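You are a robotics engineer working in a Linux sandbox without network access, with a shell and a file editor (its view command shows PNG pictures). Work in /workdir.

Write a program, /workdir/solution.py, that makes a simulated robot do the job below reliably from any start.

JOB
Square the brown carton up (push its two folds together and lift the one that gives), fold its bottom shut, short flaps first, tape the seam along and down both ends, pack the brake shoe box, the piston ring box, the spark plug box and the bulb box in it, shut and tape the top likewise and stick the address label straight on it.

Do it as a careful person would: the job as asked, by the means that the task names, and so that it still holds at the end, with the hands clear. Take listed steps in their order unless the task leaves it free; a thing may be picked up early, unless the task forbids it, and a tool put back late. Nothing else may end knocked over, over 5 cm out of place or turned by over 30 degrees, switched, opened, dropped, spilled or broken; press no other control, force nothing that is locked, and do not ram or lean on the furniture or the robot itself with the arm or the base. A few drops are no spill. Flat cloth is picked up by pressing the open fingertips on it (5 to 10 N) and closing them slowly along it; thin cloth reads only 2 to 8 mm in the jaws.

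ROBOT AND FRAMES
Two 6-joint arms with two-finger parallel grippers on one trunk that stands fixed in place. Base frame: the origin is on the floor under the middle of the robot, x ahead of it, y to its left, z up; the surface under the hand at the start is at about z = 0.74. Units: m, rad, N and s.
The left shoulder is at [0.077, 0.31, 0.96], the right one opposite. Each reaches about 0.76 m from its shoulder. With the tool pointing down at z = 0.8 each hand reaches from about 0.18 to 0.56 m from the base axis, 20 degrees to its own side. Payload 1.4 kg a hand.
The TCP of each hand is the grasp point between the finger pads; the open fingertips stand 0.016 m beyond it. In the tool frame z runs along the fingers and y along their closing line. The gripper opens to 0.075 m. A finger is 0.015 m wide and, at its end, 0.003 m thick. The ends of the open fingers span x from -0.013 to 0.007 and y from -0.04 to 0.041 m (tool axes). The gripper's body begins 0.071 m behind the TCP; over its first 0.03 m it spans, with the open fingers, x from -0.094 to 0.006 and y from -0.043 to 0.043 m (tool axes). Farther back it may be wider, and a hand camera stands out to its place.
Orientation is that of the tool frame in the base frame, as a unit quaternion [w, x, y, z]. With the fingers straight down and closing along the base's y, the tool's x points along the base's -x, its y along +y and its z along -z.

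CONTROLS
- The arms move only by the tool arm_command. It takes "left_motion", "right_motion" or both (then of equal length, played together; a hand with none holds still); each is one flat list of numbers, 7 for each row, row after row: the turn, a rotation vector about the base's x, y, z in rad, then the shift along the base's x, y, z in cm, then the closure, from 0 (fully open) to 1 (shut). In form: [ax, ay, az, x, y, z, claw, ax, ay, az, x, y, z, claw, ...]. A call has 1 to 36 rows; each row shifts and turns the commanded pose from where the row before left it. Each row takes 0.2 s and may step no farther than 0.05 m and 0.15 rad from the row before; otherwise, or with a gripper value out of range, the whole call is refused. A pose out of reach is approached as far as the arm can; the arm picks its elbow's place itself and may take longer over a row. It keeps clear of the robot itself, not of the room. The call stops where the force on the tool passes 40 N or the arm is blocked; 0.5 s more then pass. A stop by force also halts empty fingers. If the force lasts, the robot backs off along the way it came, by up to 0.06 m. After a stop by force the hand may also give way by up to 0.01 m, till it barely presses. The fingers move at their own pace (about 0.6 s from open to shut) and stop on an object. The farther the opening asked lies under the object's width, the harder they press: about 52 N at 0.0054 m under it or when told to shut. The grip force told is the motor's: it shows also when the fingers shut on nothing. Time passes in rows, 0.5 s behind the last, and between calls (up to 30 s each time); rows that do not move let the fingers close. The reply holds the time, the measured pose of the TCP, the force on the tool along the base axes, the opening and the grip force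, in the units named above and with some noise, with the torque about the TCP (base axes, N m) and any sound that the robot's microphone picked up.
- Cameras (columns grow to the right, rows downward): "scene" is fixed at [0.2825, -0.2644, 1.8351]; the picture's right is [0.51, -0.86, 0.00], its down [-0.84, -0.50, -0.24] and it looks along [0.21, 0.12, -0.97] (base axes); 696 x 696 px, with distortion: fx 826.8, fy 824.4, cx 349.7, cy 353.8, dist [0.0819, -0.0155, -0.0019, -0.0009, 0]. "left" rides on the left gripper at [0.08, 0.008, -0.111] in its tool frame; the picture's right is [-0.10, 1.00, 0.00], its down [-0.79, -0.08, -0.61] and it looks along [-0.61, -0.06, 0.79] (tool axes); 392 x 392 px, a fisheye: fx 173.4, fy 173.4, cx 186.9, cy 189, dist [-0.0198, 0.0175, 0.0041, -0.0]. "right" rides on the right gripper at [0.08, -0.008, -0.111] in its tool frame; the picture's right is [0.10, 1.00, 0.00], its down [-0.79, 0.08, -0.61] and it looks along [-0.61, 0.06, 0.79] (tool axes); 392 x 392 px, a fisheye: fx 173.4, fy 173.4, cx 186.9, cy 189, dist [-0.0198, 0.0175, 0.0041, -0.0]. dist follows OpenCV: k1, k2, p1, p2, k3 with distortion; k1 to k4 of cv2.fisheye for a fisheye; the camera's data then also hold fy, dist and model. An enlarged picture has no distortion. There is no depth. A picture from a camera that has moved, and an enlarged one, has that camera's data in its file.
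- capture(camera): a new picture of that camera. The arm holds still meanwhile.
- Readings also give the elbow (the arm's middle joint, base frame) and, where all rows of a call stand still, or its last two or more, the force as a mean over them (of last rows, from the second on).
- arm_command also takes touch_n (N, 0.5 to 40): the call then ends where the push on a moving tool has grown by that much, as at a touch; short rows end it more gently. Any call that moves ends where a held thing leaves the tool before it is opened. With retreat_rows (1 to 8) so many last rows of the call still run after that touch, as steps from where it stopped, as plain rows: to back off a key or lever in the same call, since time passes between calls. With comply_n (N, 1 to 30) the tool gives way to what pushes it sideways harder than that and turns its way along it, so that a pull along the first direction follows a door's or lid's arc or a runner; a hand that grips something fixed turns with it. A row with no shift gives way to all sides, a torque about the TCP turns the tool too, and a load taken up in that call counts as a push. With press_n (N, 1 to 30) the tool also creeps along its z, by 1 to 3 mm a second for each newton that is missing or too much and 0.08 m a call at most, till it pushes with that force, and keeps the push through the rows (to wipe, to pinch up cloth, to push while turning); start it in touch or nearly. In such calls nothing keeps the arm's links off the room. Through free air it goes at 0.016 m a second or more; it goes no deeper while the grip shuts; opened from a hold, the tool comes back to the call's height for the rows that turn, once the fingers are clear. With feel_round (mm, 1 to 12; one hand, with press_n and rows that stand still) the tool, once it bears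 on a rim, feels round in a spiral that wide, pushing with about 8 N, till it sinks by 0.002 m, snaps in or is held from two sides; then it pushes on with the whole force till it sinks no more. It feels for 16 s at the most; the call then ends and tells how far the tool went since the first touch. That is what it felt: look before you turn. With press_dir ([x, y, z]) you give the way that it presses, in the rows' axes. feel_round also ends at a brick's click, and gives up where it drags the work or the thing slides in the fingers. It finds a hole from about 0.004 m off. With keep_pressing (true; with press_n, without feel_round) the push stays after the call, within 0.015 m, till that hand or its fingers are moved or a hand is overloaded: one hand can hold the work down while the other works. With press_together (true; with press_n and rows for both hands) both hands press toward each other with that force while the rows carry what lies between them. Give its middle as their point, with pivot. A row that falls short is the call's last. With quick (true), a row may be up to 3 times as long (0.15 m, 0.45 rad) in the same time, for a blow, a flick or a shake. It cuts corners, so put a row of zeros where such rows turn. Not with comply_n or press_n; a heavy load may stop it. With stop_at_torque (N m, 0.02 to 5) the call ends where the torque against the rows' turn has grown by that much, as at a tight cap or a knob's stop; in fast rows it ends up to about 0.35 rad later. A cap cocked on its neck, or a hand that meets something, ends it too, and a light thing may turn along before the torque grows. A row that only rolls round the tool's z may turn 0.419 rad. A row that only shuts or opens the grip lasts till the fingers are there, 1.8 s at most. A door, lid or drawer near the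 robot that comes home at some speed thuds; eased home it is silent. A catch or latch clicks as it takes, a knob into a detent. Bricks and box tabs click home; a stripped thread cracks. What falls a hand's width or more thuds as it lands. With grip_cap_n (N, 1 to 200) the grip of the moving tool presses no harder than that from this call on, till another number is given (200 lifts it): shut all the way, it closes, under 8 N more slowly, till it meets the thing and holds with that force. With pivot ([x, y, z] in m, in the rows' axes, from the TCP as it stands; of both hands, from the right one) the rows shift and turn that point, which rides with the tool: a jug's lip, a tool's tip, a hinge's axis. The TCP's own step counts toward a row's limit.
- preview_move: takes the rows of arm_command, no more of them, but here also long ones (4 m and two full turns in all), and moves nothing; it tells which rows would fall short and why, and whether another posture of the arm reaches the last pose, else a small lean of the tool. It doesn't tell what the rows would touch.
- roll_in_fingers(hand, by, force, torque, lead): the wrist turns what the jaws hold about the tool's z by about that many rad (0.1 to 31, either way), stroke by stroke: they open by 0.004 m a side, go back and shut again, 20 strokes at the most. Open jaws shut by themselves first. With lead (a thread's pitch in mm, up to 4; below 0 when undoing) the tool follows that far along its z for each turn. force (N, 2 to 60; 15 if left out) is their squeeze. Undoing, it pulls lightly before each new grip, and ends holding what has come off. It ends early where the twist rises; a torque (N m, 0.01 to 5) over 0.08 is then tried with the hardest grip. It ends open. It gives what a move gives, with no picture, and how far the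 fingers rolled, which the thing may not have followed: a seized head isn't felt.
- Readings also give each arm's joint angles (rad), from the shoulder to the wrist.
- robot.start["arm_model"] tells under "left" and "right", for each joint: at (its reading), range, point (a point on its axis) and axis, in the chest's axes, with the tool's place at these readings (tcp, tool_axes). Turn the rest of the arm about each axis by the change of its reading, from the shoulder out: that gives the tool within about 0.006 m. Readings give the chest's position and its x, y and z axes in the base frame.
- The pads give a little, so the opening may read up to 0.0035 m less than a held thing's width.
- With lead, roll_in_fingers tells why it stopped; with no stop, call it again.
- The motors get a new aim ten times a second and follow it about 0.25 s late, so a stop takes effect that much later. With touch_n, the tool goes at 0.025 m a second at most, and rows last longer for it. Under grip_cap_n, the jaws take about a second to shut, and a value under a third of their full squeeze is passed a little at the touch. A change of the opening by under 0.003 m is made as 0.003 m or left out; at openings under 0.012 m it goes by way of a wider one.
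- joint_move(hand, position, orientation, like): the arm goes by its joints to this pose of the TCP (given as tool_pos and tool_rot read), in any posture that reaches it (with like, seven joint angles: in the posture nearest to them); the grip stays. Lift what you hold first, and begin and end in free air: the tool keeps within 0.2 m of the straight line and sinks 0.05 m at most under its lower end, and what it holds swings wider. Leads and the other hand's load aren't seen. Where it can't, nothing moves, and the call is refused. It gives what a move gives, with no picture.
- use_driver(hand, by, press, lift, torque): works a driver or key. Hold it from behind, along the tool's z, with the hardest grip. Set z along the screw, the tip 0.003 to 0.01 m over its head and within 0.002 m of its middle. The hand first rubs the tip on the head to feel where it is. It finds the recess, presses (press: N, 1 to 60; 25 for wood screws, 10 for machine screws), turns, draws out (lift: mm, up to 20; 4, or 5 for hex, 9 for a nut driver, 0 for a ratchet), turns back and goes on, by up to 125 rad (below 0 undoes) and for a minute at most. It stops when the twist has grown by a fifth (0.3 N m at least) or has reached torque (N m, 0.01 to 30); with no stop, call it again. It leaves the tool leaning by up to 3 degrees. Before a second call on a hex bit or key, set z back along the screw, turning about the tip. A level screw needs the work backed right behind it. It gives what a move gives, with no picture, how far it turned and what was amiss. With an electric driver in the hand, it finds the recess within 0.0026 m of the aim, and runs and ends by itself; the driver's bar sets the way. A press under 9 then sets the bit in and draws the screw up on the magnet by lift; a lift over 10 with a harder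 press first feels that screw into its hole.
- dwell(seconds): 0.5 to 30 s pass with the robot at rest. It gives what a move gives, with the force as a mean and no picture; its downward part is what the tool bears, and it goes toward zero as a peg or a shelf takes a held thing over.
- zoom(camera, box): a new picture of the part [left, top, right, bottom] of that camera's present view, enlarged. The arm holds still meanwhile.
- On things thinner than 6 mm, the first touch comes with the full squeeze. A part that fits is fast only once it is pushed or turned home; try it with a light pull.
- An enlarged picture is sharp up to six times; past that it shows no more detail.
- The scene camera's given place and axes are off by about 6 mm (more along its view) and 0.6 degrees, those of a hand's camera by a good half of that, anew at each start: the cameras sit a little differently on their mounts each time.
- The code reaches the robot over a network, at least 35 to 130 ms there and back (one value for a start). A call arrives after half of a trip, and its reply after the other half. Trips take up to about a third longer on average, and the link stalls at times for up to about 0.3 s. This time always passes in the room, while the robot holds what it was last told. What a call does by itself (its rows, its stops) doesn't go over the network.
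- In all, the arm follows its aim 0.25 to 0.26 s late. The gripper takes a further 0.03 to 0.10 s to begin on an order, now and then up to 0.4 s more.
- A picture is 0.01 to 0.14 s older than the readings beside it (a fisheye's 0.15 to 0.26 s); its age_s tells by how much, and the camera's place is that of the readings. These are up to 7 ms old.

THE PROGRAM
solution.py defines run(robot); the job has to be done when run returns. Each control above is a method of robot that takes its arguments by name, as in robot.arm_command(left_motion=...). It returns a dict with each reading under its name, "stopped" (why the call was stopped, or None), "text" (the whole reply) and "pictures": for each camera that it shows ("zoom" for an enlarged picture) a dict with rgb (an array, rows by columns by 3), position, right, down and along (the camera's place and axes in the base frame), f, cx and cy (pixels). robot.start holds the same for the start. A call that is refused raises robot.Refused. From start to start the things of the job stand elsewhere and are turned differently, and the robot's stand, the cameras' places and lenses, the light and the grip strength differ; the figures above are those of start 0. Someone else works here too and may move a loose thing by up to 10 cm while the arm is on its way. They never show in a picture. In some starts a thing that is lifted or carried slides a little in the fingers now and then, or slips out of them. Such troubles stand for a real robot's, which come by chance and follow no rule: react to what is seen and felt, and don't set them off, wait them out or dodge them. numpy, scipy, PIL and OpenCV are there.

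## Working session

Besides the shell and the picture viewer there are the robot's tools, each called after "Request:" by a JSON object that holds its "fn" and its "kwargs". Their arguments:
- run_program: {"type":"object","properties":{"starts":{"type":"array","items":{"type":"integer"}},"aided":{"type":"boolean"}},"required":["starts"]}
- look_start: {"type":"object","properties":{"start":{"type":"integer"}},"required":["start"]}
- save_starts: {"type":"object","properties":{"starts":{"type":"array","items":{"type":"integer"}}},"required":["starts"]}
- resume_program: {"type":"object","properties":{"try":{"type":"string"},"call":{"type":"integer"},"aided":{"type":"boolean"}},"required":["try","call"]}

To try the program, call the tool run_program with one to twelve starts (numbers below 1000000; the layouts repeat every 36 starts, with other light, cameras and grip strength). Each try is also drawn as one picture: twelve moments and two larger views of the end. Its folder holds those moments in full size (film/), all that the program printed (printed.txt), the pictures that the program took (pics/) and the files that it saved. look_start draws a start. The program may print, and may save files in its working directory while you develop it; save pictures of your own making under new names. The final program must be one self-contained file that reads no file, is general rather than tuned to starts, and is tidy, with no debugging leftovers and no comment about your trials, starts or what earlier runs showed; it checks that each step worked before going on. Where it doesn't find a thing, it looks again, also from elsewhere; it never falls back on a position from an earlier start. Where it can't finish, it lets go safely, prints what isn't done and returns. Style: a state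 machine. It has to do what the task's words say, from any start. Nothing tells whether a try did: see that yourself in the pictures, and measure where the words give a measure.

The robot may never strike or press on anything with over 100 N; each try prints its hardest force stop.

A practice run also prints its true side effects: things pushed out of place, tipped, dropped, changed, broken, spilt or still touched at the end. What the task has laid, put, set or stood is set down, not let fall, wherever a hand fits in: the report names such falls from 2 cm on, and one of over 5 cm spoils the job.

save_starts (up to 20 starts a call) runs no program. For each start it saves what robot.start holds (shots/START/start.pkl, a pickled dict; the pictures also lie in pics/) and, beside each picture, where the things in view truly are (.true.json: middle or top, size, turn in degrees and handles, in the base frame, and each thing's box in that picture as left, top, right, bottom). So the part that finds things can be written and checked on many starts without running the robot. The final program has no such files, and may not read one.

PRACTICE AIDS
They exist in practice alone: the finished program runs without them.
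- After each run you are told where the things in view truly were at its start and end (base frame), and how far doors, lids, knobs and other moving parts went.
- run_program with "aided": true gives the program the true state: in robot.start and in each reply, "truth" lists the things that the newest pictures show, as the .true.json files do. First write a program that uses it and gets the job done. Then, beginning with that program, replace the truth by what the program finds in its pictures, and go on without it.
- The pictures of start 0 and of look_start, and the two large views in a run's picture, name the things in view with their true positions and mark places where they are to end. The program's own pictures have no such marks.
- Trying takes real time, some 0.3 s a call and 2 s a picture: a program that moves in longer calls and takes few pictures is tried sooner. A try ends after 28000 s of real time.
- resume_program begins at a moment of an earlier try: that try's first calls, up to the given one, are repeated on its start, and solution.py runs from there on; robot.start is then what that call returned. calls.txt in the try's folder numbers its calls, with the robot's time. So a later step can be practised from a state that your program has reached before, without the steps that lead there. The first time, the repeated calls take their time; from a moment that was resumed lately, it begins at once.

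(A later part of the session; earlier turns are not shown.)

```bash
cd /workdir && cat plan.py
```

```text
from arm import *
from itertools import product

# --------------------------------------------------------------------------
# The things
# --------------------------------------------------------------------------
LONG, SHORT, WALL = 0.24, 0.17, 0.1014      # the carton between its creases
CARD, FLAP = 0.0035, 0.086
FLAT, FOLD_HEIGHT = 4, 0.0094               # the most degrees of a flat carton, and where its raised fold then is
OUTSIDE = vec(SHORT + 2 * CARD, LONG + 2 * CARD, WALL + 2 * CARD)
UPRIGHT, UPSIDE_DOWN = TABLE + CARD + WALL, TABLE + FLAP + WALL     # heights of the upper creases
SIDES = ('left', 'right', 'near', 'far')
SHUT_FLAPS = dict.fromkeys(SIDES, 90.0)
ITEMS = {'brake shoe box': vec(0.115, 0.055, 0.036), 'piston ring box': vec(0.058, 0.056, 0.020),
         'spark plug box': vec(0.085, 0.026, 0.024), 'bulb box': vec(0.075, 0.040, 0.038)}
LABEL, FEEDER = vec(0.114, 0.076, 0.0), vec(0.118, 0.12, 0.075)
LABEL_FREE = 0.098                          # of its length stands out of the pinch
GUN = vec(0.307, 0.125, 0.058)              # lying on its side, x from the handle to the roller
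HANDLE, ROLLER = vec(-0.056, -0.0175, -0.002), vec(0.142, -0.052, 0.0)
HUB = vec(0.037, 0.008, 0.025)
HANDLE_WIDTH, ROLLER_RADIUS, HUB_RADIUS = 0.023, 0.012, 0.037


class Tube:
    """The carton lying on a long wall, flat or opened; f runs through it, away from the robot."""

    def __init__(self, xy, yaw, angle, shut=False):
        self.c, self.yaw, self.angle = vec(xy[0], xy[1], TABLE), yaw, angle
        self.shut = shut              # at its far end
        self.f, self.a, _ = rot(Z, yaw).T

    def moved(self, xy, yaw):
        return Tube(xy, yaw, self.angle, self.shut)

    def bent(self, angle):
        """At another angle, with its middle where it was."""
        return Tube(self.c + SHORT / 2 * (cos(angle) - cos(self.angle)) * self.a, self.yaw, angle, self.shut)

    def stop(self):
        """The fold that stays on the table."""
        return self.c + (LONG / 2 + 0.001) * self.a

    def fold(self, angle, length=SHORT + 0.004):
        """The fold that rises."""
        return self.c - LONG / 2 * self.a + length * (sin(angle) * Z - cos(angle) * self.a)

    def blocks(self):
        rising = self.fold(self.angle, SHORT + CARD * sin(self.angle))
        folds = [self.stop(), self.fold(0, 0), rising, rising + LONG * self.a]
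        cut = FLAP * self.shut
        walls = [Block((p + q) / 2 + CARD / 2 * Z - cut / 2 * self.f, (WALL + 2 * flap - cut, CARD, norm(q - p)),
                       frame(q - p, self.f))
                 for p, q, flap in zip(folds, folds[1:] + folds[:1], (FLAP, FLAP - 0.004) * 2)]
        bottom = Block(np.mean(folds, axis=0) + WALL / 2 * self.f, (CARD, LONG, SHORT), rot(Z, self.yaw))
        return walls + [bottom] * self.shut


class Box:
    """The carton standing; f is its forward axis, a runs along the seam to the left."""

    def __init__(self, xy, yaw, rim, angle=None):
        self.c, self.yaw, self.rim = vec(xy[0], xy[1], rim), yaw, rim
        self.R = rot(Z, yaw)
        self.f, self.a, _ = self.R.T
        self.angle = dict(angle or dict.fromkeys(SIDES, 0.0))     # of the upper flaps, inward

    def moved(self, xy, yaw):
        return Box(xy, yaw, self.rim, self.angle)

    def out(self, side):
        return {'left': self.a, 'right': -self.a, 'near': -self.f, 'far': self.f}[side]

    def crease(self, side):
        if side in ('near', 'far'):
            return self.c + SHORT / 2 * self.out(side)
        return self.c + LONG / 2 * self.out(side) - 0.004 * Z

    def axes(self, side, angle):
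        """The way a flap runs from its crease, and its outward normal."""
        out = self.out(side)
        return cos(angle) * Z - sin(angle) * out, cos(angle) * out + sin(angle) * Z

    def on(self, side, angle, reach, off=0.0):
        along, normal = self.axes(side, angle)
        return self.crease(side) + reach * along + (CARD + off) * normal

    def blocks(self):
        blocks = []
        for side, angle in self.angle.items():
            out, crease = self.out(side), self.crease(side)
            across, width = np.cross(Z, out), LONG if side in ('near', 'far') else SHORT
            along, normal = self.axes(side, angle)
            height = crease[2] - TABLE
            blocks += [Block(crease + CARD / 2 * out - height / 2 * Z, (CARD, width, height),
                             np.column_stack([out, across, Z])),
                       Block(self.on(side, angle, FLAP / 2, -CARD / 2), (CARD, width, FLAP),
                             np.column_stack([normal, across, along]))]
        return blocks + [Block(self.c - WALL * Z, (SHORT, LONG, CARD), self.R)] * (self.rim < UPSIDE_DOWN)


def lying(xy, yaw, size, under=TABLE):
    return Block(vec(xy[0], xy[1], under + size[2] / 2), size, rot(Z, yaw))


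# --------------------------------------------------------------------------
# How the hands go about each step
# --------------------------------------------------------------------------
def resting(hand):
    """Places for an idle hand, farther and farther out of the way."""
    return [Aim(vec(x, y * hand.side, 1.0), tool(azimuth * hand.side, tilt), hand.aim.grip) for x, y, azimuth, tilt
            in ((0.22, 0.5, 50, 30), (0.13, 0.57, 75, 30), (0.06, 0.7, 90, 50), (-0.12, 0.66, 116, 50))]


def postures(hand, middle, blocks, seed):
    """Poses as unlike as can be from which the hand's camera sees a point, in a handy order."""
    ways = np.random.default_rng(seed).uniform((0.28, -0.1, 0.88, -90, 0, -100), (0.56, 0.3, 1.0, 90, 65, 100), (2500, 6))
    p, R = ways[:, :3] * (1, hand.side, 1), np.array([tool(*way[3:]) for way in ways])
    q, sight = hand.solve(p, R), middle - p + 0.11 * R[..., 2]
    seen = (sight * (R @ (-0.3, 0, 0.95))).sum(1) > 0.9 * np.linalg.norm(sight, axis=1)
    q = q[seen & (scores(hand, p, R) > 0.9) & (hand.gaps(q, blocks, 0.075) > 0.04)]
    chosen, order = [q[0]], [hand.q]
    while len(chosen) < 9:
        chosen.append(q[np.argmax(np.linalg.norm(q[:, None] - chosen, axis=-1).min(1))])
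    while chosen:
        order.append(chosen.pop(np.argmin([norm(angles - order[-1]) for angles in chosen])))
    return [hand.aim_at(angles, OPEN) for angles in order[1:]]


def slanted(toward, forward, x):
    """Fingers down, leaning by (direction, degrees) two ways."""
    return frame(-Z + sum(np.tan(np.radians(lean)) * way for way, lean in (toward, forward)), x)


def from_side(side, lean, flip=1):
    """Fingers down, leaning in from a side; the camera is on that side unless flipped."""
    return frame(-cos(lean) * Z - sin(lean) * side, flip * (cos(lean) * side - sin(lean) * Z))


def squeeze(tube, angle, force, leans, stance):
    """The edges of two fingertips press the folds toward each other.

    A flat carton gives only if both bear at half the height of a fold, so the hands lean by as much
    as brings their leading edges there when their trailing edges stand on the table."""
    along, left_forward, right_forward = stance
    stop, fold = tube.stop() + along * tube.f, tube.fold(angle) + along * tube.f
    width = (FOLD_HEIGHT - 0.0075 * sin(right_forward)) / sin(leans[1]) - 0.0055 if leans[1] else 0.0
    return (Aim(stop + 0.003 * tube.a, slanted((-tube.a, leans[0]), (tube.f, left_forward), -tube.f), SHUT,
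                push=-0.88 * force * tube.a - (2 + force / 7) * Z),
            Aim(fold + (CARD if tube.angle < FLAT else -0.002) * Z, slanted((tube.a, leans[1]), (tube.f, right_forward), -tube.f),
                closure(width), force * unit(stop - fold) - 1.5 * Z * (angle < FLAT), TIP + (width / 2 + 0.003) * Y))


def bend(tube, angle, along, sideways, down):
    """The back of the right hand's finger bears on the risen fold."""
    lean = np.interp(angle, (60, 90, 115), (0, -24, -46))
    corner = tube.fold(angle) + along * tube.f - 0.003 * (sin(angle) * tube.a + cos(angle) * Z)
    return Aim(corner, slanted((tube.a, lean), (tube.f, 11), -tube.f), SHUT, sideways * tube.a - down * Z,
               vec(-0.002, 0.0045, 0.005))


def roll_up(tube, box, far_end, slant, along):
    """The left hand holds the near upper flap of a lying carton and rolls it over its far edge."""
    half = OUTSIDE[0] / 2
    edge, crease = vec(far_end, 0, -half), vec(-WALL / 2, 0, half - CARD / 2)
    held = vec(0.016 - FLAP, along, 0)
    grip = frame(heading(-slant), -heading(-slant - 90))
    first, last = tube.c + far_end * tube.f, box.c * (1, 1, 0) + TABLE * Z - half * box.f
    aims, late = [], far_end < FLAP
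    for pitch, share, lift, lead in ((0, 0, 0, 0), (10, 0.1, 4, 8), (22, 0.5, 8, 10), (34, 0.9, 6, 12), (45, 1, 0, 12),
                                     (57, 1, -4, 10), (70, 1, -4, 2), (80, 1, -2, -4), (90, 1, 0, -8)):
        share = min(1, pitch / 70) if late else share
        R = rot(Z, tube.yaw + share * (box.yaw - tube.yaw)) @ rot(Y, pitch)
        flap = R @ rot(Y, lead)
        point = first + share * (last - first) + lift / 1000 * Z + R @ (crease - edge) + flap @ held
        aims.append(Aim(point, flap @ rot(Y, 12 * (pitch == 0)) @ grip, SHUT, at=ZERO))
    return aims


def spring(side, angle):
    """The moment with which a crease resists."""
    return (0.15 + 0.25 * np.radians(angle)) * (1.4 if side in ('near', 'far') else 1)


def push_flap(box, side, angle, R, width, reach=0.064, share=1.0, at=TIP):
    return Aim(box.on(side, angle, reach, 0.003), R, closure(width), at=at,
               push=-share * spring(side, angle) / reach * box.axes(side, angle)[1])


def fold_short(box, side, angle):
    """The left hand's open fingertips keep the carton from turning; the right hand's are shut."""
    def planned(*values):
        return np.interp(angle, (0, 30, 60, 90, 120), values)

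    share = planned(1, 1, 0.9, 0.7, 0.6)
    if side == 'left':
        return push_flap(box, side, angle, from_side(box.a, planned(52, 48, 42, 33, 26)), 0.06, share=share)
    R = (rot(box.a, -planned(38, 36, 30, 18, 15)) @ from_side(-box.a, planned(45, 43, 38, 22, 12))
         @ rot(Z, planned(35, 40, 45, 38, 20)))
    return push_flap(box, side, angle, R, 0.0, share=share)


def pinch_near(box, angle):
    """The left hand holds the near flap by its left end."""
    along = box.axes('near', angle)[0]
    return Aim(box.on('near', angle, 0.05, -CARD / 2) + 0.1 * box.a,
               frame(-cos(63) * along - sin(63) * box.a, -along), SHUT, at=ZERO)


def bar(box):
    """The slope of the right hand's fingers lies across both short flaps."""
    return Aim(box.c + 0.012 * box.a + 0.035 * box.f - 0.003 * Z, rot(Z, -5) @ from_side(-box.a, 44, -1), SHUT,
               at=vec(-0.045, 0, -0.018))


def shove_near(box, angle):
    return push_flap(box, 'near', angle, from_side(-box.f, 35), 0.05, 0.06, 0.6).by(-0.03 * box.a)


def hook_far(box, angle):
    """The left hand's outer finger draws the far flap down."""
    width = np.interp(angle, [0, 30], [0.075, 0.045])
    z = unit(-Z - np.tan(np.radians(40)) * box.a + np.tan(np.radians(np.interp(angle, [0, 70], [15, 0]))) * box.f)
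    y = unit(box.f - z * (z @ box.f))
    sign = np.sign(np.cross(y, z) @ box.a)
    R = np.column_stack([sign * np.cross(y, z), sign * y, z])
    return push_flap(box, 'far', angle, R, width, 0.063, 0.9, vec(-0.002, sign * width / 2, 0.016)).by(
        0.078 * box.a - 0.002 * box.axes('far', angle)[1])


def hold_seam(box):
    """The left hand has a fingertip on each long flap."""
    return Aim(box.c + 0.072 * box.a + (CARD + 0.002) * Z, from_side(box.a, 37), closure(0.052), push=-16 * Z)


def gun_grip(lean, aside, flip):
    """The tool's axes in the gun's."""
    return rot(X, aside) @ frame(sin(lean) * X - cos(lean) * Z, flip * X)


TAPE_GRIP = gun_grip(18, -5, 1)
CARRY_GRIPS = [gun_grip(lean, aside, -1) for lean, aside in ((10, 0), (20, 0), (30, 0), (30, -10), (40, -10))]
GUN_REST = lying(vec(0.37, -0.53, 0) - rot(Z, 42) @ HANDLE, 42, GUN)
GUN_BALLS = ((vec(0.037, 0.008, 0), 0.058), (ROLLER, 0.025), (vec(0.1, -0.03, 0), 0.03), (vec(-0.13, -0.018, 0), 0.016))


def on_handle(gun, grip):
    return Aim(gun.centre + gun.R @ HANDLE, gun.R @ grip, closure(0.06), at=ZERO)


def roller(box, along, height, lean, push=ZERO):
    """The gun's roller is at a place on the line of the seam, the height counted from the lid."""
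    x, y = -cos(48 - lean) * box.a - sin(48 - lean) * Z, cos(48 - lean) * Z - sin(48 - lean) * box.a
    return Aim(box.c + along * box.a + (CARD + height) * Z, np.column_stack([x, y, np.cross(x, y)]) @ TAPE_GRIP,
               SHUT, push, TAPE_GRIP.T @ (ROLLER - HANDLE))


def straddle(hand, boxes, corner, blocks):
    """The ways in which the open fingers can straddle an upright edge of the carton in each of its poses."""
    choices = []
    for flip, lean in product((1, -1), (0, 10, 20, 30)):
        aims = []
        for box in boxes:
            out, edge = unit(box.R @ corner), box.R @ (corner * OUTSIDE / 2)
            point = box.c + edge - 0.022 * out + (CARD - 0.024) * Z
            slope, across = np.tan(np.radians(lean)) * unit((point - hand.base) * (1, 1, 0)), np.cross(Z, out)
            aims.append(Aim(point, frame(slope - 0.5 * across * (slope @ across) - Z, flip * out), closure(0.06),
                            push=-3.5 * unit(edge)))
        merit = min(ease(hand, [aims[i], aims[i].by(0.04 * Z - 0.02 * unit(aims[i].push))], blocks + [
            Block(boxes[i].c - 0.06 * Z, (SHORT - 0.03, LONG - 0.03, 0.1), boxes[i].R)]) for i in (0, -1))
        choices.append((min(merit, ease(hand, aims), 0.8) - lean / 150, aims, np.array([hand.angles(aim) for aim in aims])))
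    return choices


def turning(hands, box, xy, turn, blocks):
    """The aims by which both hands carry two opposite corners through as much of a turn as they can."""
    choices = []
    for step, side in product({min(abs(turn), most) for most in (85, 70, 55, 40, 25, 14)}, (1, -1)):
        there = xy if step == abs(turn) else vec(min(xy[0], 0.425), -0.11)
        boxes = [box.moved(box.c[:2] + k * (there - box.c[:2]), box.yaw + k * step * np.sign(turn))
                 for k in np.linspace(0, 1, 5)]
        corner = vec(side, 1, 0)
        corner *= np.sign(boxes[2].R @ (corner * OUTSIDE) @ heading(125))
        merit, left, right = max(
            ((min(one[0], two[0], hands[0].apart(one[2], two[2]).min() / 0.06 - 0.7) + (one[0] + two[0]) / 50, one[1], two[1])
             for one, two in product(*(straddle(hand, boxes, hand.side * corner, blocks) for hand in hands))),
            key=lambda choice: choice[0])
        choices.append((min(merit, 0.3) + 0.02 * merit + (step + 30 * (step == abs(turn))) / 1000,
                        merit, left, right, boxes[-1]))
    return max(choices, key=lambda choice: choice[0])[1:]


def tipping(hand, box, forward):
    """A hand has a pad on an end wall and its other finger on the near wall while the carton tips forward."""
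    out, inset, rise, height = hand.side * box.a, 0.04, 0.025, 0.127
    first = box.c * (1, 1, 0) + (inset - OUTSIDE[0] / 2) * box.f
    last = box.c * (1, 1, 0) + forward * box.f
    aims = []
    for share in np.linspace(0, 1, 7):
        tipped = rot(box.a, 90 * share)
        lever = tipped @ ((inset - OUTSIDE[0]) * box.f + height * Z)
        y = tipped @ unit(np.sqrt(0.075 ** 2 - inset ** 2 - rise ** 2) * out + inset * box.f - rise * Z)
        pitch = 50 + 36 * share
        z = cos(pitch) * box.f - sin(pitch) * Z
        z = unit(z - out * (z @ y) / (out @ y))
        point = first + share * (last - first) + (TABLE + lever[2] + 0.004 * sin(180 * share)) * Z
        aims.append(Aim(point + OUTSIDE[1] / 2 * out - 0.0375 * y, frame(z, hand.side * np.cross(y, z)), OPEN))
    return aims


class Grasp:
    """A way to hold an item from above, told in axes that lie level with x along the jaws' slot."""

    def __init__(self, item, quarter, skew, tilt, lean, along):
        self.size = item.size[[1, 0, 2]] if quarter % 2 else item.size
        length, self.width, height = self.size
        self.R = rot(X, lean) @ tool(0, tilt)
        self.grip = closure(self.width / cos(skew) + 0.028)
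        lowest = 0.004 + opening(self.grip) / 2 * abs(sin(lean)) + 0.005 * sin(tilt)
        self.offset = vec(along * length, 0, max(lowest, height - 0.028) + 0.016 * cos(tilt))
        self.yaw = bearing(item.R[:, 0]) + 90 * quarter
        self.pick = self.at(item.centre, self.yaw, item.centre[2] - height / 2)
        self.pick.R = rot(Z, skew) @ self.pick.R
        self.fits = (self.width / cos(skew) + 0.015 * abs(sin(skew)) < 0.063
                     and lowest + self.width / 2 * abs(sin(lean)) < height - 0.01)
        self.cost = abs(skew) / 80 + abs(lean) / 60 + abs(along) + (tilt / 70) ** 2

    def at(self, xy, yaw, under):
        """The hand's aim with the item standing at a place."""
        return Aim(vec(xy[0], xy[1], under) + rot(Z, yaw) @ self.offset, rot(Z, yaw) @ self.R, self.grip, at=ZERO)

    def balls(self):
        radius = norm(self.size[1:]) / 2
        return np.array([[*(self.R.T @ (vec(x, 0, self.size[2] / 2) - self.offset)), radius]
                         for x in vec(-0.4, 0, 0.4) * self.size[0]])


def grasps(hand, item, blocks, tilts, leans=(0,), alongs=(0,)):
    """The grasps that the hand can reach, the best first, each with its merit."""
    every = [Grasp(item, *way) for way in product(range(4), (0, 8, -8, 18, -18, 28, -28), tilts, leans, alongs)
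             if item.size[1 - way[0] % 2] < 0.06]
    every = [grasp for grasp in every if grasp.fits]
    if not every:
        return []
    p, R = np.array([grasp.pick.point for grasp in every]), np.array([grasp.pick.R for grasp in every])
    width = opening(every[0].grip)
    merits = np.minimum(scores(hand, p, R, blocks, width, TABLE - 0.012), scores(hand, p + 0.07 * Z, R))
    rated = [(min(merit, 0.7) - grasp.cost, grasp) for merit, grasp in zip(merits, every) if merit > 0.2]
    return sorted(rated, key=lambda pair: -pair[0])


def drawing(hand, item, blocks):
    """The best way to draw an item nearer with the fingertips on one of its ends: its merit and its aims."""
    ways = []
    for end, tilt, swing, roll in product((0.33, -0.33), (35, 45, 55, 62), (0, 20, -20), (0, 60, -60)):
        top = item.centre + item.R @ (item.size * (end, 0, 0.5))
        azimuth = bearing(top - hand.base)
        press = Aim(top + 0.004 * Z, tool(azimuth + swing, tilt, roll), SHUT, push=-4 * Z)
        drawn = press.by(-0.08 * heading(azimuth))
        aims = [press.by(0.035 * Z, push=ZERO), press, drawn.but(push=press.push - 2 * heading(azimuth)), drawn.by(0.04 * Z, push=ZERO)]
        ways.append((min(ease(hand, aims, blocks), 0.6) - norm(top - hand.base) - (tilt + abs(swing) + abs(roll)) / 500, aims))
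    return max(ways, key=lambda way: way[0])


def entry(grasp, box, along, row, under):
    """The way of a held item from above the flaps down into the carton."""
    low = grasp.at(box.c + along * box.a + row * box.f, box.yaw - 90, under).but(grip=SHUT)
    top = box.rim + FLAP - under
    return [low.by(up * Z - inward * row * box.f, R=rot(box.f, -raised) @ low.R)
            for up, inward, raised in ((top + 0.04, 0.7, 22), (top - 0.03, 0.7, 8), (top - 0.09, 0.6, 0), (0.045, 0, 0), (0, 0, 0))]


def label_grip(skew, flip):
    """The tool's axes in those of the label's pinched end."""
    return rot(Z, skew) @ frame(X, flip * Y)


def peeling(label, pitch, grip):
    """The left hand comes to the end of the label that stands out from the feeder, pinches it and lifts it."""
    way = label.R[:, 0]
    pinch = Aim(label.centre - (LABEL_FREE - LABEL[0] / 2) * way, label.R @ rot(Y, pitch) @ grip, closure(0.024))
    return [pinch.by(0.004 * Z - 0.035 * way), pinch] + [
        pinch.by(ahead * way + up * Z, grip=SHUT) for ahead, up in ((0.002, 0.02), (0.01, 0.045), (0.02, 0.11))]


def label_place(box):
    """The label's place on the near half of the lid, with x to the right."""
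    return Block(box.c - 0.042 * box.f + CARD * Z, LABEL, box.R @ rot(Z, -90))


def lay_label(place, grip):
    """The way down on which the label's free end lands first and the rest follows it, kept straight."""
    way = place.R[:, 0]
    return [Aim(place.centre + (LABEL[0] / 2 - np.sqrt(LABEL_FREE ** 2 - min(height, 0.045) ** 2)) * way + height * Z,
                place.R @ rot(Y, pitch) @ grip, SHUT) for height, pitch in
            ((0.08, 14), (0.065, 14), (0.045, 14), (0.03, 17), (0.015, 22), (0.005, 27))]


def hold_corner(box):
    """The left hand bears on the lid beside the label."""
    return Aim(box.c + 0.105 * box.a + 0.06 * box.f + (CARD + 0.002) * Z, from_side(box.a, 45), closure(0.02), push=-10 * Z)


def dab(place, along, across=0.0, push=ZERO):
    """The right hand's shut fingertips are on the label."""
    return Aim(place.centre + place.R @ (along, across, 0), place.R @ slanted((-X, 22), (Y, 10), -Y), SHUT, push)


def dabbing(place, along, across=0.0):
    aim = dab(place, along, across)
    return [aim.by(0.012 * Z), aim, aim.but(push=-7 * Z)]
```

```bash
cd /workdir && cat arm.py
```

```text
from contextlib import suppress

import numpy as np
from scipy.spatial.transform import Rotation

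# --------------------------------------------------------------------------
# Geometry
# --------------------------------------------------------------------------
X, Y, Z = np.eye(3)
ZERO = np.zeros(3)
TABLE = 0.74


class Trouble(Exception):
    """A step did not work out."""


def vec(*numbers):
    return np.array(numbers, float)


def norm(v):
    return float(np.linalg.norm(v))


def unit(v):
    return np.asarray(v, float) / norm(v)


def sin(degrees):
    return np.sin(np.radians(degrees))


def cos(degrees):
    return np.cos(np.radians(degrees))


def wrap(degrees, period=360.0):
    return (degrees + period / 2) % period - period / 2


def heading(degrees):
    return vec(cos(degrees), sin(degrees), 0)


def bearing(v):
    return float(np.degrees(np.arctan2(v[1], v[0])))


def about(axis, radians):
    """The matrix of a turn about a unit axis, or a stack of them for many angles."""
    x, y, z = axis
    k = np.array([[0, -z, y], [z, 0, -x], [-y, x, 0]])
    radians = np.asarray(radians)[..., None, None]
    return np.eye(3) + np.sin(radians) * k + (1 - np.cos(radians)) * (k @ k)


def rot(axis, degrees):
    return about(unit(axis), np.radians(degrees))


def turned(rotvec):
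    return about(unit(rotvec), norm(rotvec)) if norm(rotvec) > 1e-12 else np.eye(3)


def rotvec(matrix):
    return Rotation.from_matrix(matrix).as_rotvec()


def frame(z, x):
    """The axes whose z is given and whose x lies as near to x as it can."""
    z = unit(z)
    x = unit(x - z * (x @ z))
    return np.column_stack([x, np.cross(z, x), z])


def tool(azimuth, tilt, roll=0.0):
    """Fingers down, raised by tilt toward azimuth and rolled about themselves."""
    return rot(Z, azimuth) @ rot(Y, -tilt) @ frame(-Z, -X) @ rot(Z, roll)


class Block:
    """A box in the room."""

    def __init__(self, centre, size, R=np.eye(3)):
        self.centre, self.size, self.R = np.asarray(centre, float), np.asarray(size, float), R

    def distance(self, points):
        d = abs((points - self.centre) @ self.R) - self.size / 2
        return np.linalg.norm(np.maximum(d, 0), axis=-1) + np.minimum(d.max(-1), 0)

    def moved(self, centre, turn=np.eye(3)):
        return Block(centre, self.size, turn @ self.R)


# --------------------------------------------------------------------------
# The arms
# --------------------------------------------------------------------------
JOINT_LOW = vec(-2.583, -1.536, 0.48, -1.536, 0.035, -2.059)
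JOINT_HIGH = vec(3.019, 2.059, 3.054, 1.536, 3.107, 2.059)
STIFFNESS = vec(80, 80, 80, 10, 10, 10)                    # N m / rad
DEAD_BAND = vec(0.006, 0.019, 0.017, 0.018, 0.013, 0.012)  # rad, from friction
DROOP = vec(0, -0.003, -0.003, 0, 0, 0)                    # rad
SOFTNESS = 0.003                                           # m / N, roughly
MOST_GIVE = 0.112                                          # a command farther off counts as blocked
TIP = vec(-0.002, 0, 0.016)                                # the fingertips, tool axes
OPEN, SHUT = 0.0, 1.0
FINGER_BALLS = np.array(    # x, y, z, radius in tool axes, with the jaws shut
    [(x, side * r, z, r) for side in (1, -1)
     for x, z, r in ((-0.003, 0.011, 0.004), (-0.004, -0.008, 0.007), (-0.003, -0.035, 0.009),
                     (-0.035, -0.025, 0.007), (-0.065, -0.055, 0.007))])
HAND_BALLS = np.array(
    [(x, y, z, 0.008) for x in (-0.088, -0.044, 0.0) for y in (-0.037, 0, 0.037) for z in (-0.078, -0.098)]
    + [(0.03, 0, -0.125, 0.012), (0.055, 0, -0.125, 0.014), (0.08, 0, -0.111, 0.02),
       (-0.044, 0, -0.125, 0.035), (-0.044, 0, -0.166, 0.038), (-0.044, 0, -0.2, 0.038)])
BULK_BALLS = np.array(      # the hand as the robot sees it when it keeps its arms apart
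    [(-0.009, 0, -0.009, 0.012), (-0.015, 0, -0.048, 0.034), (-0.037, 0, -0.09, 0.062),
     (-0.048, 0, -0.166, 0.066), (0.071, 0, -0.097, 0.026)])
NOTHING = np.zeros((0, 4))
BODY = [Block((0, 0, 0.72), (0.31, 0.84, 0.3)), Block((-0.02, 0, 1.1), (0.12, 0.12, 0.6)),
        Block((0.05, 0.3, 0.92), (0.13, 0.13, 0.2)), Block((0.05, -0.3, 0.92), (0.13, 0.13, 0.2))]


def closure(width):
    return float(np.clip(1 - width / 0.075, 0, 1))


def opening(grip):
    return 0.075 * (1 - grip)


class Chain:
    """The kinematics of an arm. Its flaws are the joints' offsets, and the shift and the turn of its base."""

    def __init__(self, side, flaws=np.zeros(12)):
        self.side, self.offsets = side, flaws[:6]
        self.base, self.stance = vec(0.06, 0.3 * side, 0.96) + flaws[6:9], turned(flaws[9:12])

    def chain(self, q):
        """Position and axes of the tool, and each joint's point and axis (for one q or many)."""
        s = self.side
        steps = ((0.02, 0, 0), (0, 0, 0.264), (0.245, 0, 0.06), (0.074, 0, 0),
                 (0, 0, 0), (0.1663, 0, -0.044))
        axes = (-s * Z, Y, Y, Y, s * Z, -s * X)
        q = q + self.offsets - vec(0, 0, np.pi / 2, 0, np.pi / 2, 0)
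        p, R, points, ways = self.base + 0 * q[..., :3], self.stance, [], []
        for i, (axis, step) in enumerate(zip(axes, steps)):
            R = R @ about(axis, q[..., i])
            points.append(p)
            ways.append(R @ axis)
            p = p + R @ step
        return p, R @ np.column_stack([-Z, Y, X]), np.stack(points, -2), np.stack(ways, -2)

    def solve(self, p, R):
        """Joint angles for one pose or many, limits aside; too far a pose gives a stretched arm."""
        x, z = R[..., 0] @ self.stance, R[..., 2] @ self.stance
        d = (p - self.base) @ self.stance - 0.1663 * z - 0.044 * x
        azimuth = np.arctan2(d[..., 1], d[..., 0])
        out = about(Z, azimuth) @ X
        aside = np.clip(z[..., 1] * out[..., 0] - z[..., 0] * out[..., 1], -1, 1)
        pitch = np.arctan2(-z[..., 2], (z * out).sum(-1))
        r, h = (d * out).sum(-1) - 0.02 - 0.074 * np.cos(pitch), d[..., 2] + 0.074 * np.sin(pitch)
        upper, fore = 0.264, np.hypot(0.245, 0.06)
        bend = np.arccos(np.clip((r * r + h * h - upper ** 2 - fore ** 2) / (2 * upper * fore), -1, 1))
        q2 = np.arctan2(r, h) - np.arctan2(fore * np.sin(bend), upper + fore * np.cos(bend))
        q3 = bend + np.arctan2(0.06, 0.245)
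        q4 = wrap(pitch - q2 - q3 + np.pi / 2, 2 * np.pi)
        q5 = np.pi / 2 + self.side * np.arcsin(aside)
        x0 = -np.sin(pitch)[..., None] * out - np.cos(pitch)[..., None] * Z
        q6 = -self.side * np.arctan2((x * np.cross(z, x0)).sum(-1), (x * x0).sum(-1))
        return np.stack([-self.side * azimuth, q2, q3, q4, q5, q6], -1) - self.offsets


class Hand(Chain):
    """One arm as it truly is, with what it was last told and what it reads."""

    def __init__(self, name):
        super().__init__(1 if name == 'left' else -1)
        self.name = name
        self.told = Chain(self.side)  # the arm as the robot takes it to be
        self.q = None                 # joint angles as read
        self.width = None             # opening as read
        self.sent = None              # commanded position and axes
        self.aim = None               # where it is meant to be
        self.sense = np.zeros(6)      # the way each joint last slid
        self.trim = np.zeros(6)       # learnt correction of the command
        self.load = (0.0, ZERO)       # weight and centre of what it carries
        self.carried = NOTHING        # balls that stand in for what it carries
        self.other = None

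    def amend(self, flaws):
        q = self.angles(self.aim)
        super().__init__(self.side, flaws)
        self.aim = self.aim_at(q, self.aim.grip)

    def placed(self, q, own, radii):
        """Centres and radii of the hand's own balls and of eight that stand in for the arm."""
        p, R, joints, _ = self.chain(q)
        shoulder, elbow, wrist, beyond = (joints[..., i:i + 1, :] for i in (1, 2, 3, 4))
        upper = shoulder + vec(0.45, 0.75)[:, None] * (elbow - shoulder)
        fore = elbow + vec(0, 0.25, 0.5, 0.75, 1)[:, None] * (wrist - elbow)
        centres = p[..., None, :] + own[:, :3] @ np.swapaxes(R, -1, -2)
        return np.concatenate([centres, upper, fore, (wrist + beyond) / 2], -2), np.r_[own[:, 3], radii]

    def balls(self, q, width):
        fingers = FINGER_BALLS + np.outer(np.sign(FINGER_BALLS[:, 1]), vec(0, width / 2, 0, 0))
        return self.placed(q, np.vstack([fingers, HAND_BALLS, self.carried]), (0.05, 0.05, 0.05, 0.045, 0.04, 0.04, 0.04, 0.04))

    def apart(self, q, other_q):
        """The gap between the two arms."""
        (centres, radii), (others, their_radii) = (
            hand.placed(angles, np.vstack([BULK_BALLS, hand.carried]), (0.07, 0.07, 0.045, 0.056, 0.054, 0.05, 0.04, 0.06))
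            for hand, angles in ((self, q), (self.other, other_q)))
        distances = np.linalg.norm(centres[..., :, None, :] - others[..., None, :, :], axis=-1)
        return (distances - radii[:, None] - their_radii).min((-1, -2))

    def each_gap(self, q, blocks, width, floor=TABLE, alone=False):
        """The gaps to the floor, to each part of the robot and to each block, for one q or many."""
        centres, radii = self.balls(q, width)
        gaps = [(centres[..., 2] - radii).min(-1) - floor] + ([] if alone else [self.apart(q, self.other.q) - 0.025])
        gaps += [(part.distance(centres[..., :-8, :]) - radii[:-8]).min(-1) - 0.01 for part in BODY]
        return np.stack(gaps + [(block.distance(centres) - radii).min(-1) for block in blocks], -1)

    def gaps(self, *args, **options):
        return self.each_gap(*args, **options).min(-1)

    def route(self, goal, blocks, margin=0.03):
        """Joint angles by way of which the arm gets to the goal with room to spare."""
        ends = np.array([self.angles(self.aim), self.angles(goal)])
        width = max(self.width, opening(goal.grip if goal.grip is not None else self.aim.grip))
        at_ends = self.each_gap(ends, blocks, width)
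        chance = np.random.default_rng(0)
        best, spread = ends[0] + vec(1, 2)[:, None] / 3 * (ends[1] - ends[0]), 0.0
        for spread in (0.0, 0.25, 0.5, 0.25, 0.12):
            vias = best + spread * chance.normal(size=(100 if spread else 1, 2, 6)) * vec(1, 1, 1, 1, 1, 0.4)
            vias = np.clip(np.concatenate([best[None], vias]), JOINT_LOW + 0.05, JOINT_HIGH - 0.05)
            knots = np.concatenate([0 * vias[:, :1] + ends[0], vias, 0 * vias[:, :1] + ends[1]], 1)
            q = np.concatenate([np.linspace(knots[:, i], knots[:, i + 1], 9, axis=1) for i in range(3)], 1)
            strides = np.linalg.norm(np.diff(q, axis=1, prepend=q[:, :1]) * vec(4, 4, 4, 2, 2, 1) / 10, axis=-1)
            gone = np.cumsum(strides, 1)[..., None]
            wanted = np.minimum(margin, np.minimum(at_ends[0] + 0.2 * gone, at_ends[1] + 0.2 * (gone[:, -1:] - gone)))
            lack = np.maximum(wanted - self.each_gap(q, blocks, width) - 0.003, 0).max((1, 2))
            pick = np.argmin(gone[:, -1, 0] + 50 * lack)
            best = vias[pick]
            if spread == 0 and lack[pick] == 0:
                break
        if lack[pick] > margin:
            raise Trouble('there is no free way for the %s hand' % self.name)
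        return best

    def aim_at(self, q, grip=None):
        p, R = self.chain(q)[:2]
        return Aim(p + R @ TIP, R, grip)

    def angles(self, aim):
        return self.solve(aim.point - aim.R @ aim.at, aim.R)

    def command(self, aim):
        """The joint command under which the soft arm holds this aim, friction aside."""
        q = self.angles(aim)
        p, R, points, ways = self.chain(q)
        weight, centre = self.load
        torque = (np.cross(aim.point - points, aim.push) + aim.twist
                  + np.cross(p + R @ centre - points, weight * Z))
        give = (torque * ways).sum(1) / STIFFNESS
        return q + give * min(1, MOST_GIVE / (norm(self.chain(q + give)[0] - p) + 1e-9)) + DROOP

    @property
    def R(self):
        return self.chain(self.q)[1]

    def point(self, at=TIP):
        """Where a point that rides with the tool is."""
        p, R = self.chain(self.q)[:2]
        return p + R @ at


class Aim:
    """A pose of a hand, given by the place of the tool's point `at`, and its push there."""

    def __init__(self, point, R, grip=None, push=ZERO, at=TIP, twist=ZERO):
        self.point, self.R, self.grip = np.asarray(point, float), R, grip
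        self.push, self.at, self.twist = push, at, twist

    def but(self, **changes):
        return Aim(**{**vars(self), **changes})

    def by(self, shift, **changes):
        return self.but(point=self.point + shift, **changes)

    def about(self, at):
        """The same pose, told by another point of the tool."""
        point = self.point + self.R @ (at - self.at)
        return self.but(point=point, at=at, twist=self.twist + np.cross(self.point - point, self.push))

    def toward(self, other, share):
        a = self.about(other.at)
        mixed = {k: getattr(a, k) + share * (getattr(other, k) - getattr(a, k))
                 for k in ('point', 'push', 'twist')}
        return other.but(R=turned(share * rotvec(other.R @ a.R.T)) @ a.R, **mixed)


class Arms:
    """Moves both hands along lists of aims, making up for their softness and friction."""

    def __init__(self, robot):
        self.robot = robot
        self.rips = 0                 # how often tape has been heard coming off the roll
        self.left, self.right = self.hands = Hand('left'), Hand('right')
        self.left.other, self.right.other = self.right, self.left
        self.read(robot.start)
        for hand in self.hands:
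            self.restart(hand, OPEN)

    def read(self, reply):
        self.rips += sum(line.count('rip') for line in reply.get('text', '').splitlines() if line.startswith('heard'))
        for hand in self.hands:
            if hand.name + '_tool_pos' in reply:
                w, x, y, z = reply[hand.name + '_tool_rot']
                hand.q = hand.told.solve(np.array(reply[hand.name + '_tool_pos']),
                                         Rotation.from_quat([x, y, z, w]).as_matrix())
                hand.width = reply[hand.name + '_gripper_width']
        return reply

    @staticmethod
    def restart(hand, grip):
        """Takes up from where a stop has left the hand."""
        hand.sent = hand.told.chain(hand.q)[:2]
        hand.aim = Aim(hand.point(), hand.R, grip)
        hand.sense, hand.trim = np.zeros(6), np.zeros(6)

    def move(self, left=None, right=None, speed=0.12, rate=40.0, hold=0, free=0, **options):
        """Each hand goes through its aims, both in step (m/s, degrees/s); the first `free` by the joints."""
        plans = {hand: aims if isinstance(aims, list) else [aims]
                 for hand, aims in zip(self.hands, (left, right)) if aims is not None}
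        steps = {hand: [] for hand in plans}
        for i in range(max(map(len, plans.values()))):
            legs = {}
            for hand, aims in plans.items():
                a, b = steps[hand][-1] if i else hand.aim, aims[min(i, len(aims) - 1)]
                legs[hand] = a, b.but(grip=a.grip) if b.grip is None else b
            count = max(self.rows_for(a, b, speed, rate) for a, b in legs.values())
            for hand, (a, b) in legs.items():
                qa, qb = hand.angles(a), hand.angles(b)
                for share in np.arange(1, count + 1) / count:
                    step = a.toward(b, share)
                    if i < free:
                        p, step.R = hand.chain(qa + share * (qb - qa))[:2]
                        step.point = p + step.R @ step.at
                    steps[hand].append(step)
        commands = {hand: self.commands(hand, steps[hand]) for hand in plans}
        self.play({hand: c + c[-1:] * hold for hand, c in commands.items()}, **options)

    @staticmethod
    def rows_for(a, b, speed, rate):
        a = a.about(b.at)
        seconds = max(norm(b.point - a.point + SOFTNESS * (b.push - a.push)) / speed,
                      np.degrees(norm(rotvec(b.R @ a.R.T))) / rate, norm(b.push - a.push) / 15)
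        return max(1, int(np.ceil(seconds / 0.2 - 1e-6)))

    @staticmethod
    def commands(hand, steps):
        """Joint commands that lead each joint by its dead band the way it is to slide."""
        commands, before = [], hand.angles(hand.aim)
        for step in steps:
            q = hand.angles(step)
            hand.sense = np.clip(hand.sense + (q - before) / 0.002, -1, 1)
            commands.append((hand.command(step) + hand.sense * DEAD_BAND + hand.trim, step.grip))
            before = q
        hand.aim = steps[-1]
        return commands

    def play(self, commands, **options):
        rows = {hand: [] for hand in commands}
        for entries in zip(*commands.values()):
            shifts = {}
            for hand, (q, grip) in zip(commands, entries):
                p, R = hand.told.chain(np.clip(q, JOINT_LOW + 0.004, JOINT_HIGH - 0.004))[:2]
                shifts[hand] = rotvec(R @ hand.sent[1].T), p - hand.sent[0], grip
                hand.sent = p, R
            parts = 1 + int(max(max(norm(turn) / 0.145, norm(shift) / 0.048) for turn, shift, _ in shifts.values()))
            for hand, (turn, shift, grip) in shifts.items():
                rows[hand] += [[*(turn / parts), *(100 * shift / parts), grip]] * parts
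        short = set()
        for first in range(0, len(next(iter(rows.values()))), 36):
            motions = {hand.name + '_motion': [float(x) for row in rows[hand][first:first + 36] for x in row]
                       for hand in rows}
            reply = self.read(self.robot.arm_command(**motions, **options))
            if reply['stopped']:
                for hand in rows:
                    self.restart(hand, motions[hand.name + '_motion'][-1])
                raise Trouble('a move was cut short: ' + reply['stopped'][:110])
            short |= {hand for hand in rows if hand.name + ' hand out of reach' in reply['text']}
        for hand in short:
            self.anchor(hand, reply)
        for hand in short:
            if norm(hand.point(hand.aim.at) - hand.aim.point) > 0.035 or norm(hand.aim.push) > 0:
                self.restart(hand, hand.aim.grip)
                raise Trouble('the %s hand does not get to its aim' % hand.name)

    def anchor(self, hand, reply):
        """A command that fell short lies somewhere unknown, so it is set anew to where the hand is."""
        hand.sent = hand.told.chain(hand.q)[:2]
        position, orientation, like = (list(reply[hand.name + key]) for key in ('_tool_pos', '_tool_rot', '_joint angles'))
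        with suppress(self.robot.Refused):
            self.read(self.robot.joint_move(hand=hand.name, position=position, orientation=orientation, like=like))

    @staticmethod
    def learn(*hands, gain=0.8):
        """Adds what a hand still lacks of its aim to its further commands."""
        for hand in hands:
            hand.trim = hand.trim + gain * (hand.angles(hand.aim) - hand.q)

    def settle(self, *hands):
        """In free air, takes out what is left between the aim and the readings."""
        for _ in range(3):
            self.wait(0.5)
            commands = {}
            for hand in hands:
                if norm(hand.point(hand.aim.at) - hand.aim.point) > 0.0025:
                    error = np.clip(hand.angles(hand.aim) - hand.q, -0.04, 0.04)
                    hand.sense = np.where(abs(error) > 0.15 * DEAD_BAND, np.sign(error), hand.sense)
                    hand.trim = hand.trim + error
                    commands[hand] = [(hand.command(hand.aim) + hand.sense * DEAD_BAND + hand.trim, hand.aim.grip)] * 2
            if not commands:
                return
            self.play(commands)

    def go(self, hand, *aims, **options):
        self.move(**{hand.name: list(aims)}, **options)

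    def travel(self, hand, goal, blocks, *then, **options):
        """Round the blocks to the goal, and from there straight on through further aims."""
        vias = [hand.aim_at(q, goal.grip) for q in hand.route(goal, blocks)]
        self.go(hand, *vias, goal, *then, free=3, **{'speed': 0.25, 'rate': 60, **options})

    def shift(self, hand, by, **options):
        self.go(hand, hand.aim.by(by), **options)

    def wait(self, seconds):
        self.read(self.robot.dwell(seconds=seconds))

    def grip(self, hand, grip, **options):
        self.go(hand, hand.aim.but(grip=grip), hold=3, **options)


def scores(hand, p, R, blocks=(), width=0.0, floor=-1.0):
    """For each pose: 1 where the joints and the hand have all the room they need, below 0 where they have none."""
    q = hand.solve(p, R)
    joints = np.degrees(np.minimum(q - JOINT_LOW, JOINT_HIGH - q).min(-1)) / 20
    free = hand.gaps(q, blocks, width, floor, alone=True) / 0.015
    return np.minimum(np.minimum(joints, free), 1) + 0.05 * np.minimum(joints, 2)


def ease(hand, aims, blocks=()):
    """The worst score among the aims."""
    p, R = np.array([aim.point - aim.R @ aim.at for aim in aims]), np.array([aim.R for aim in aims])
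    return float(scores(hand, p, R, blocks, max(opening(aim.grip) for aim in aims)).min())
```

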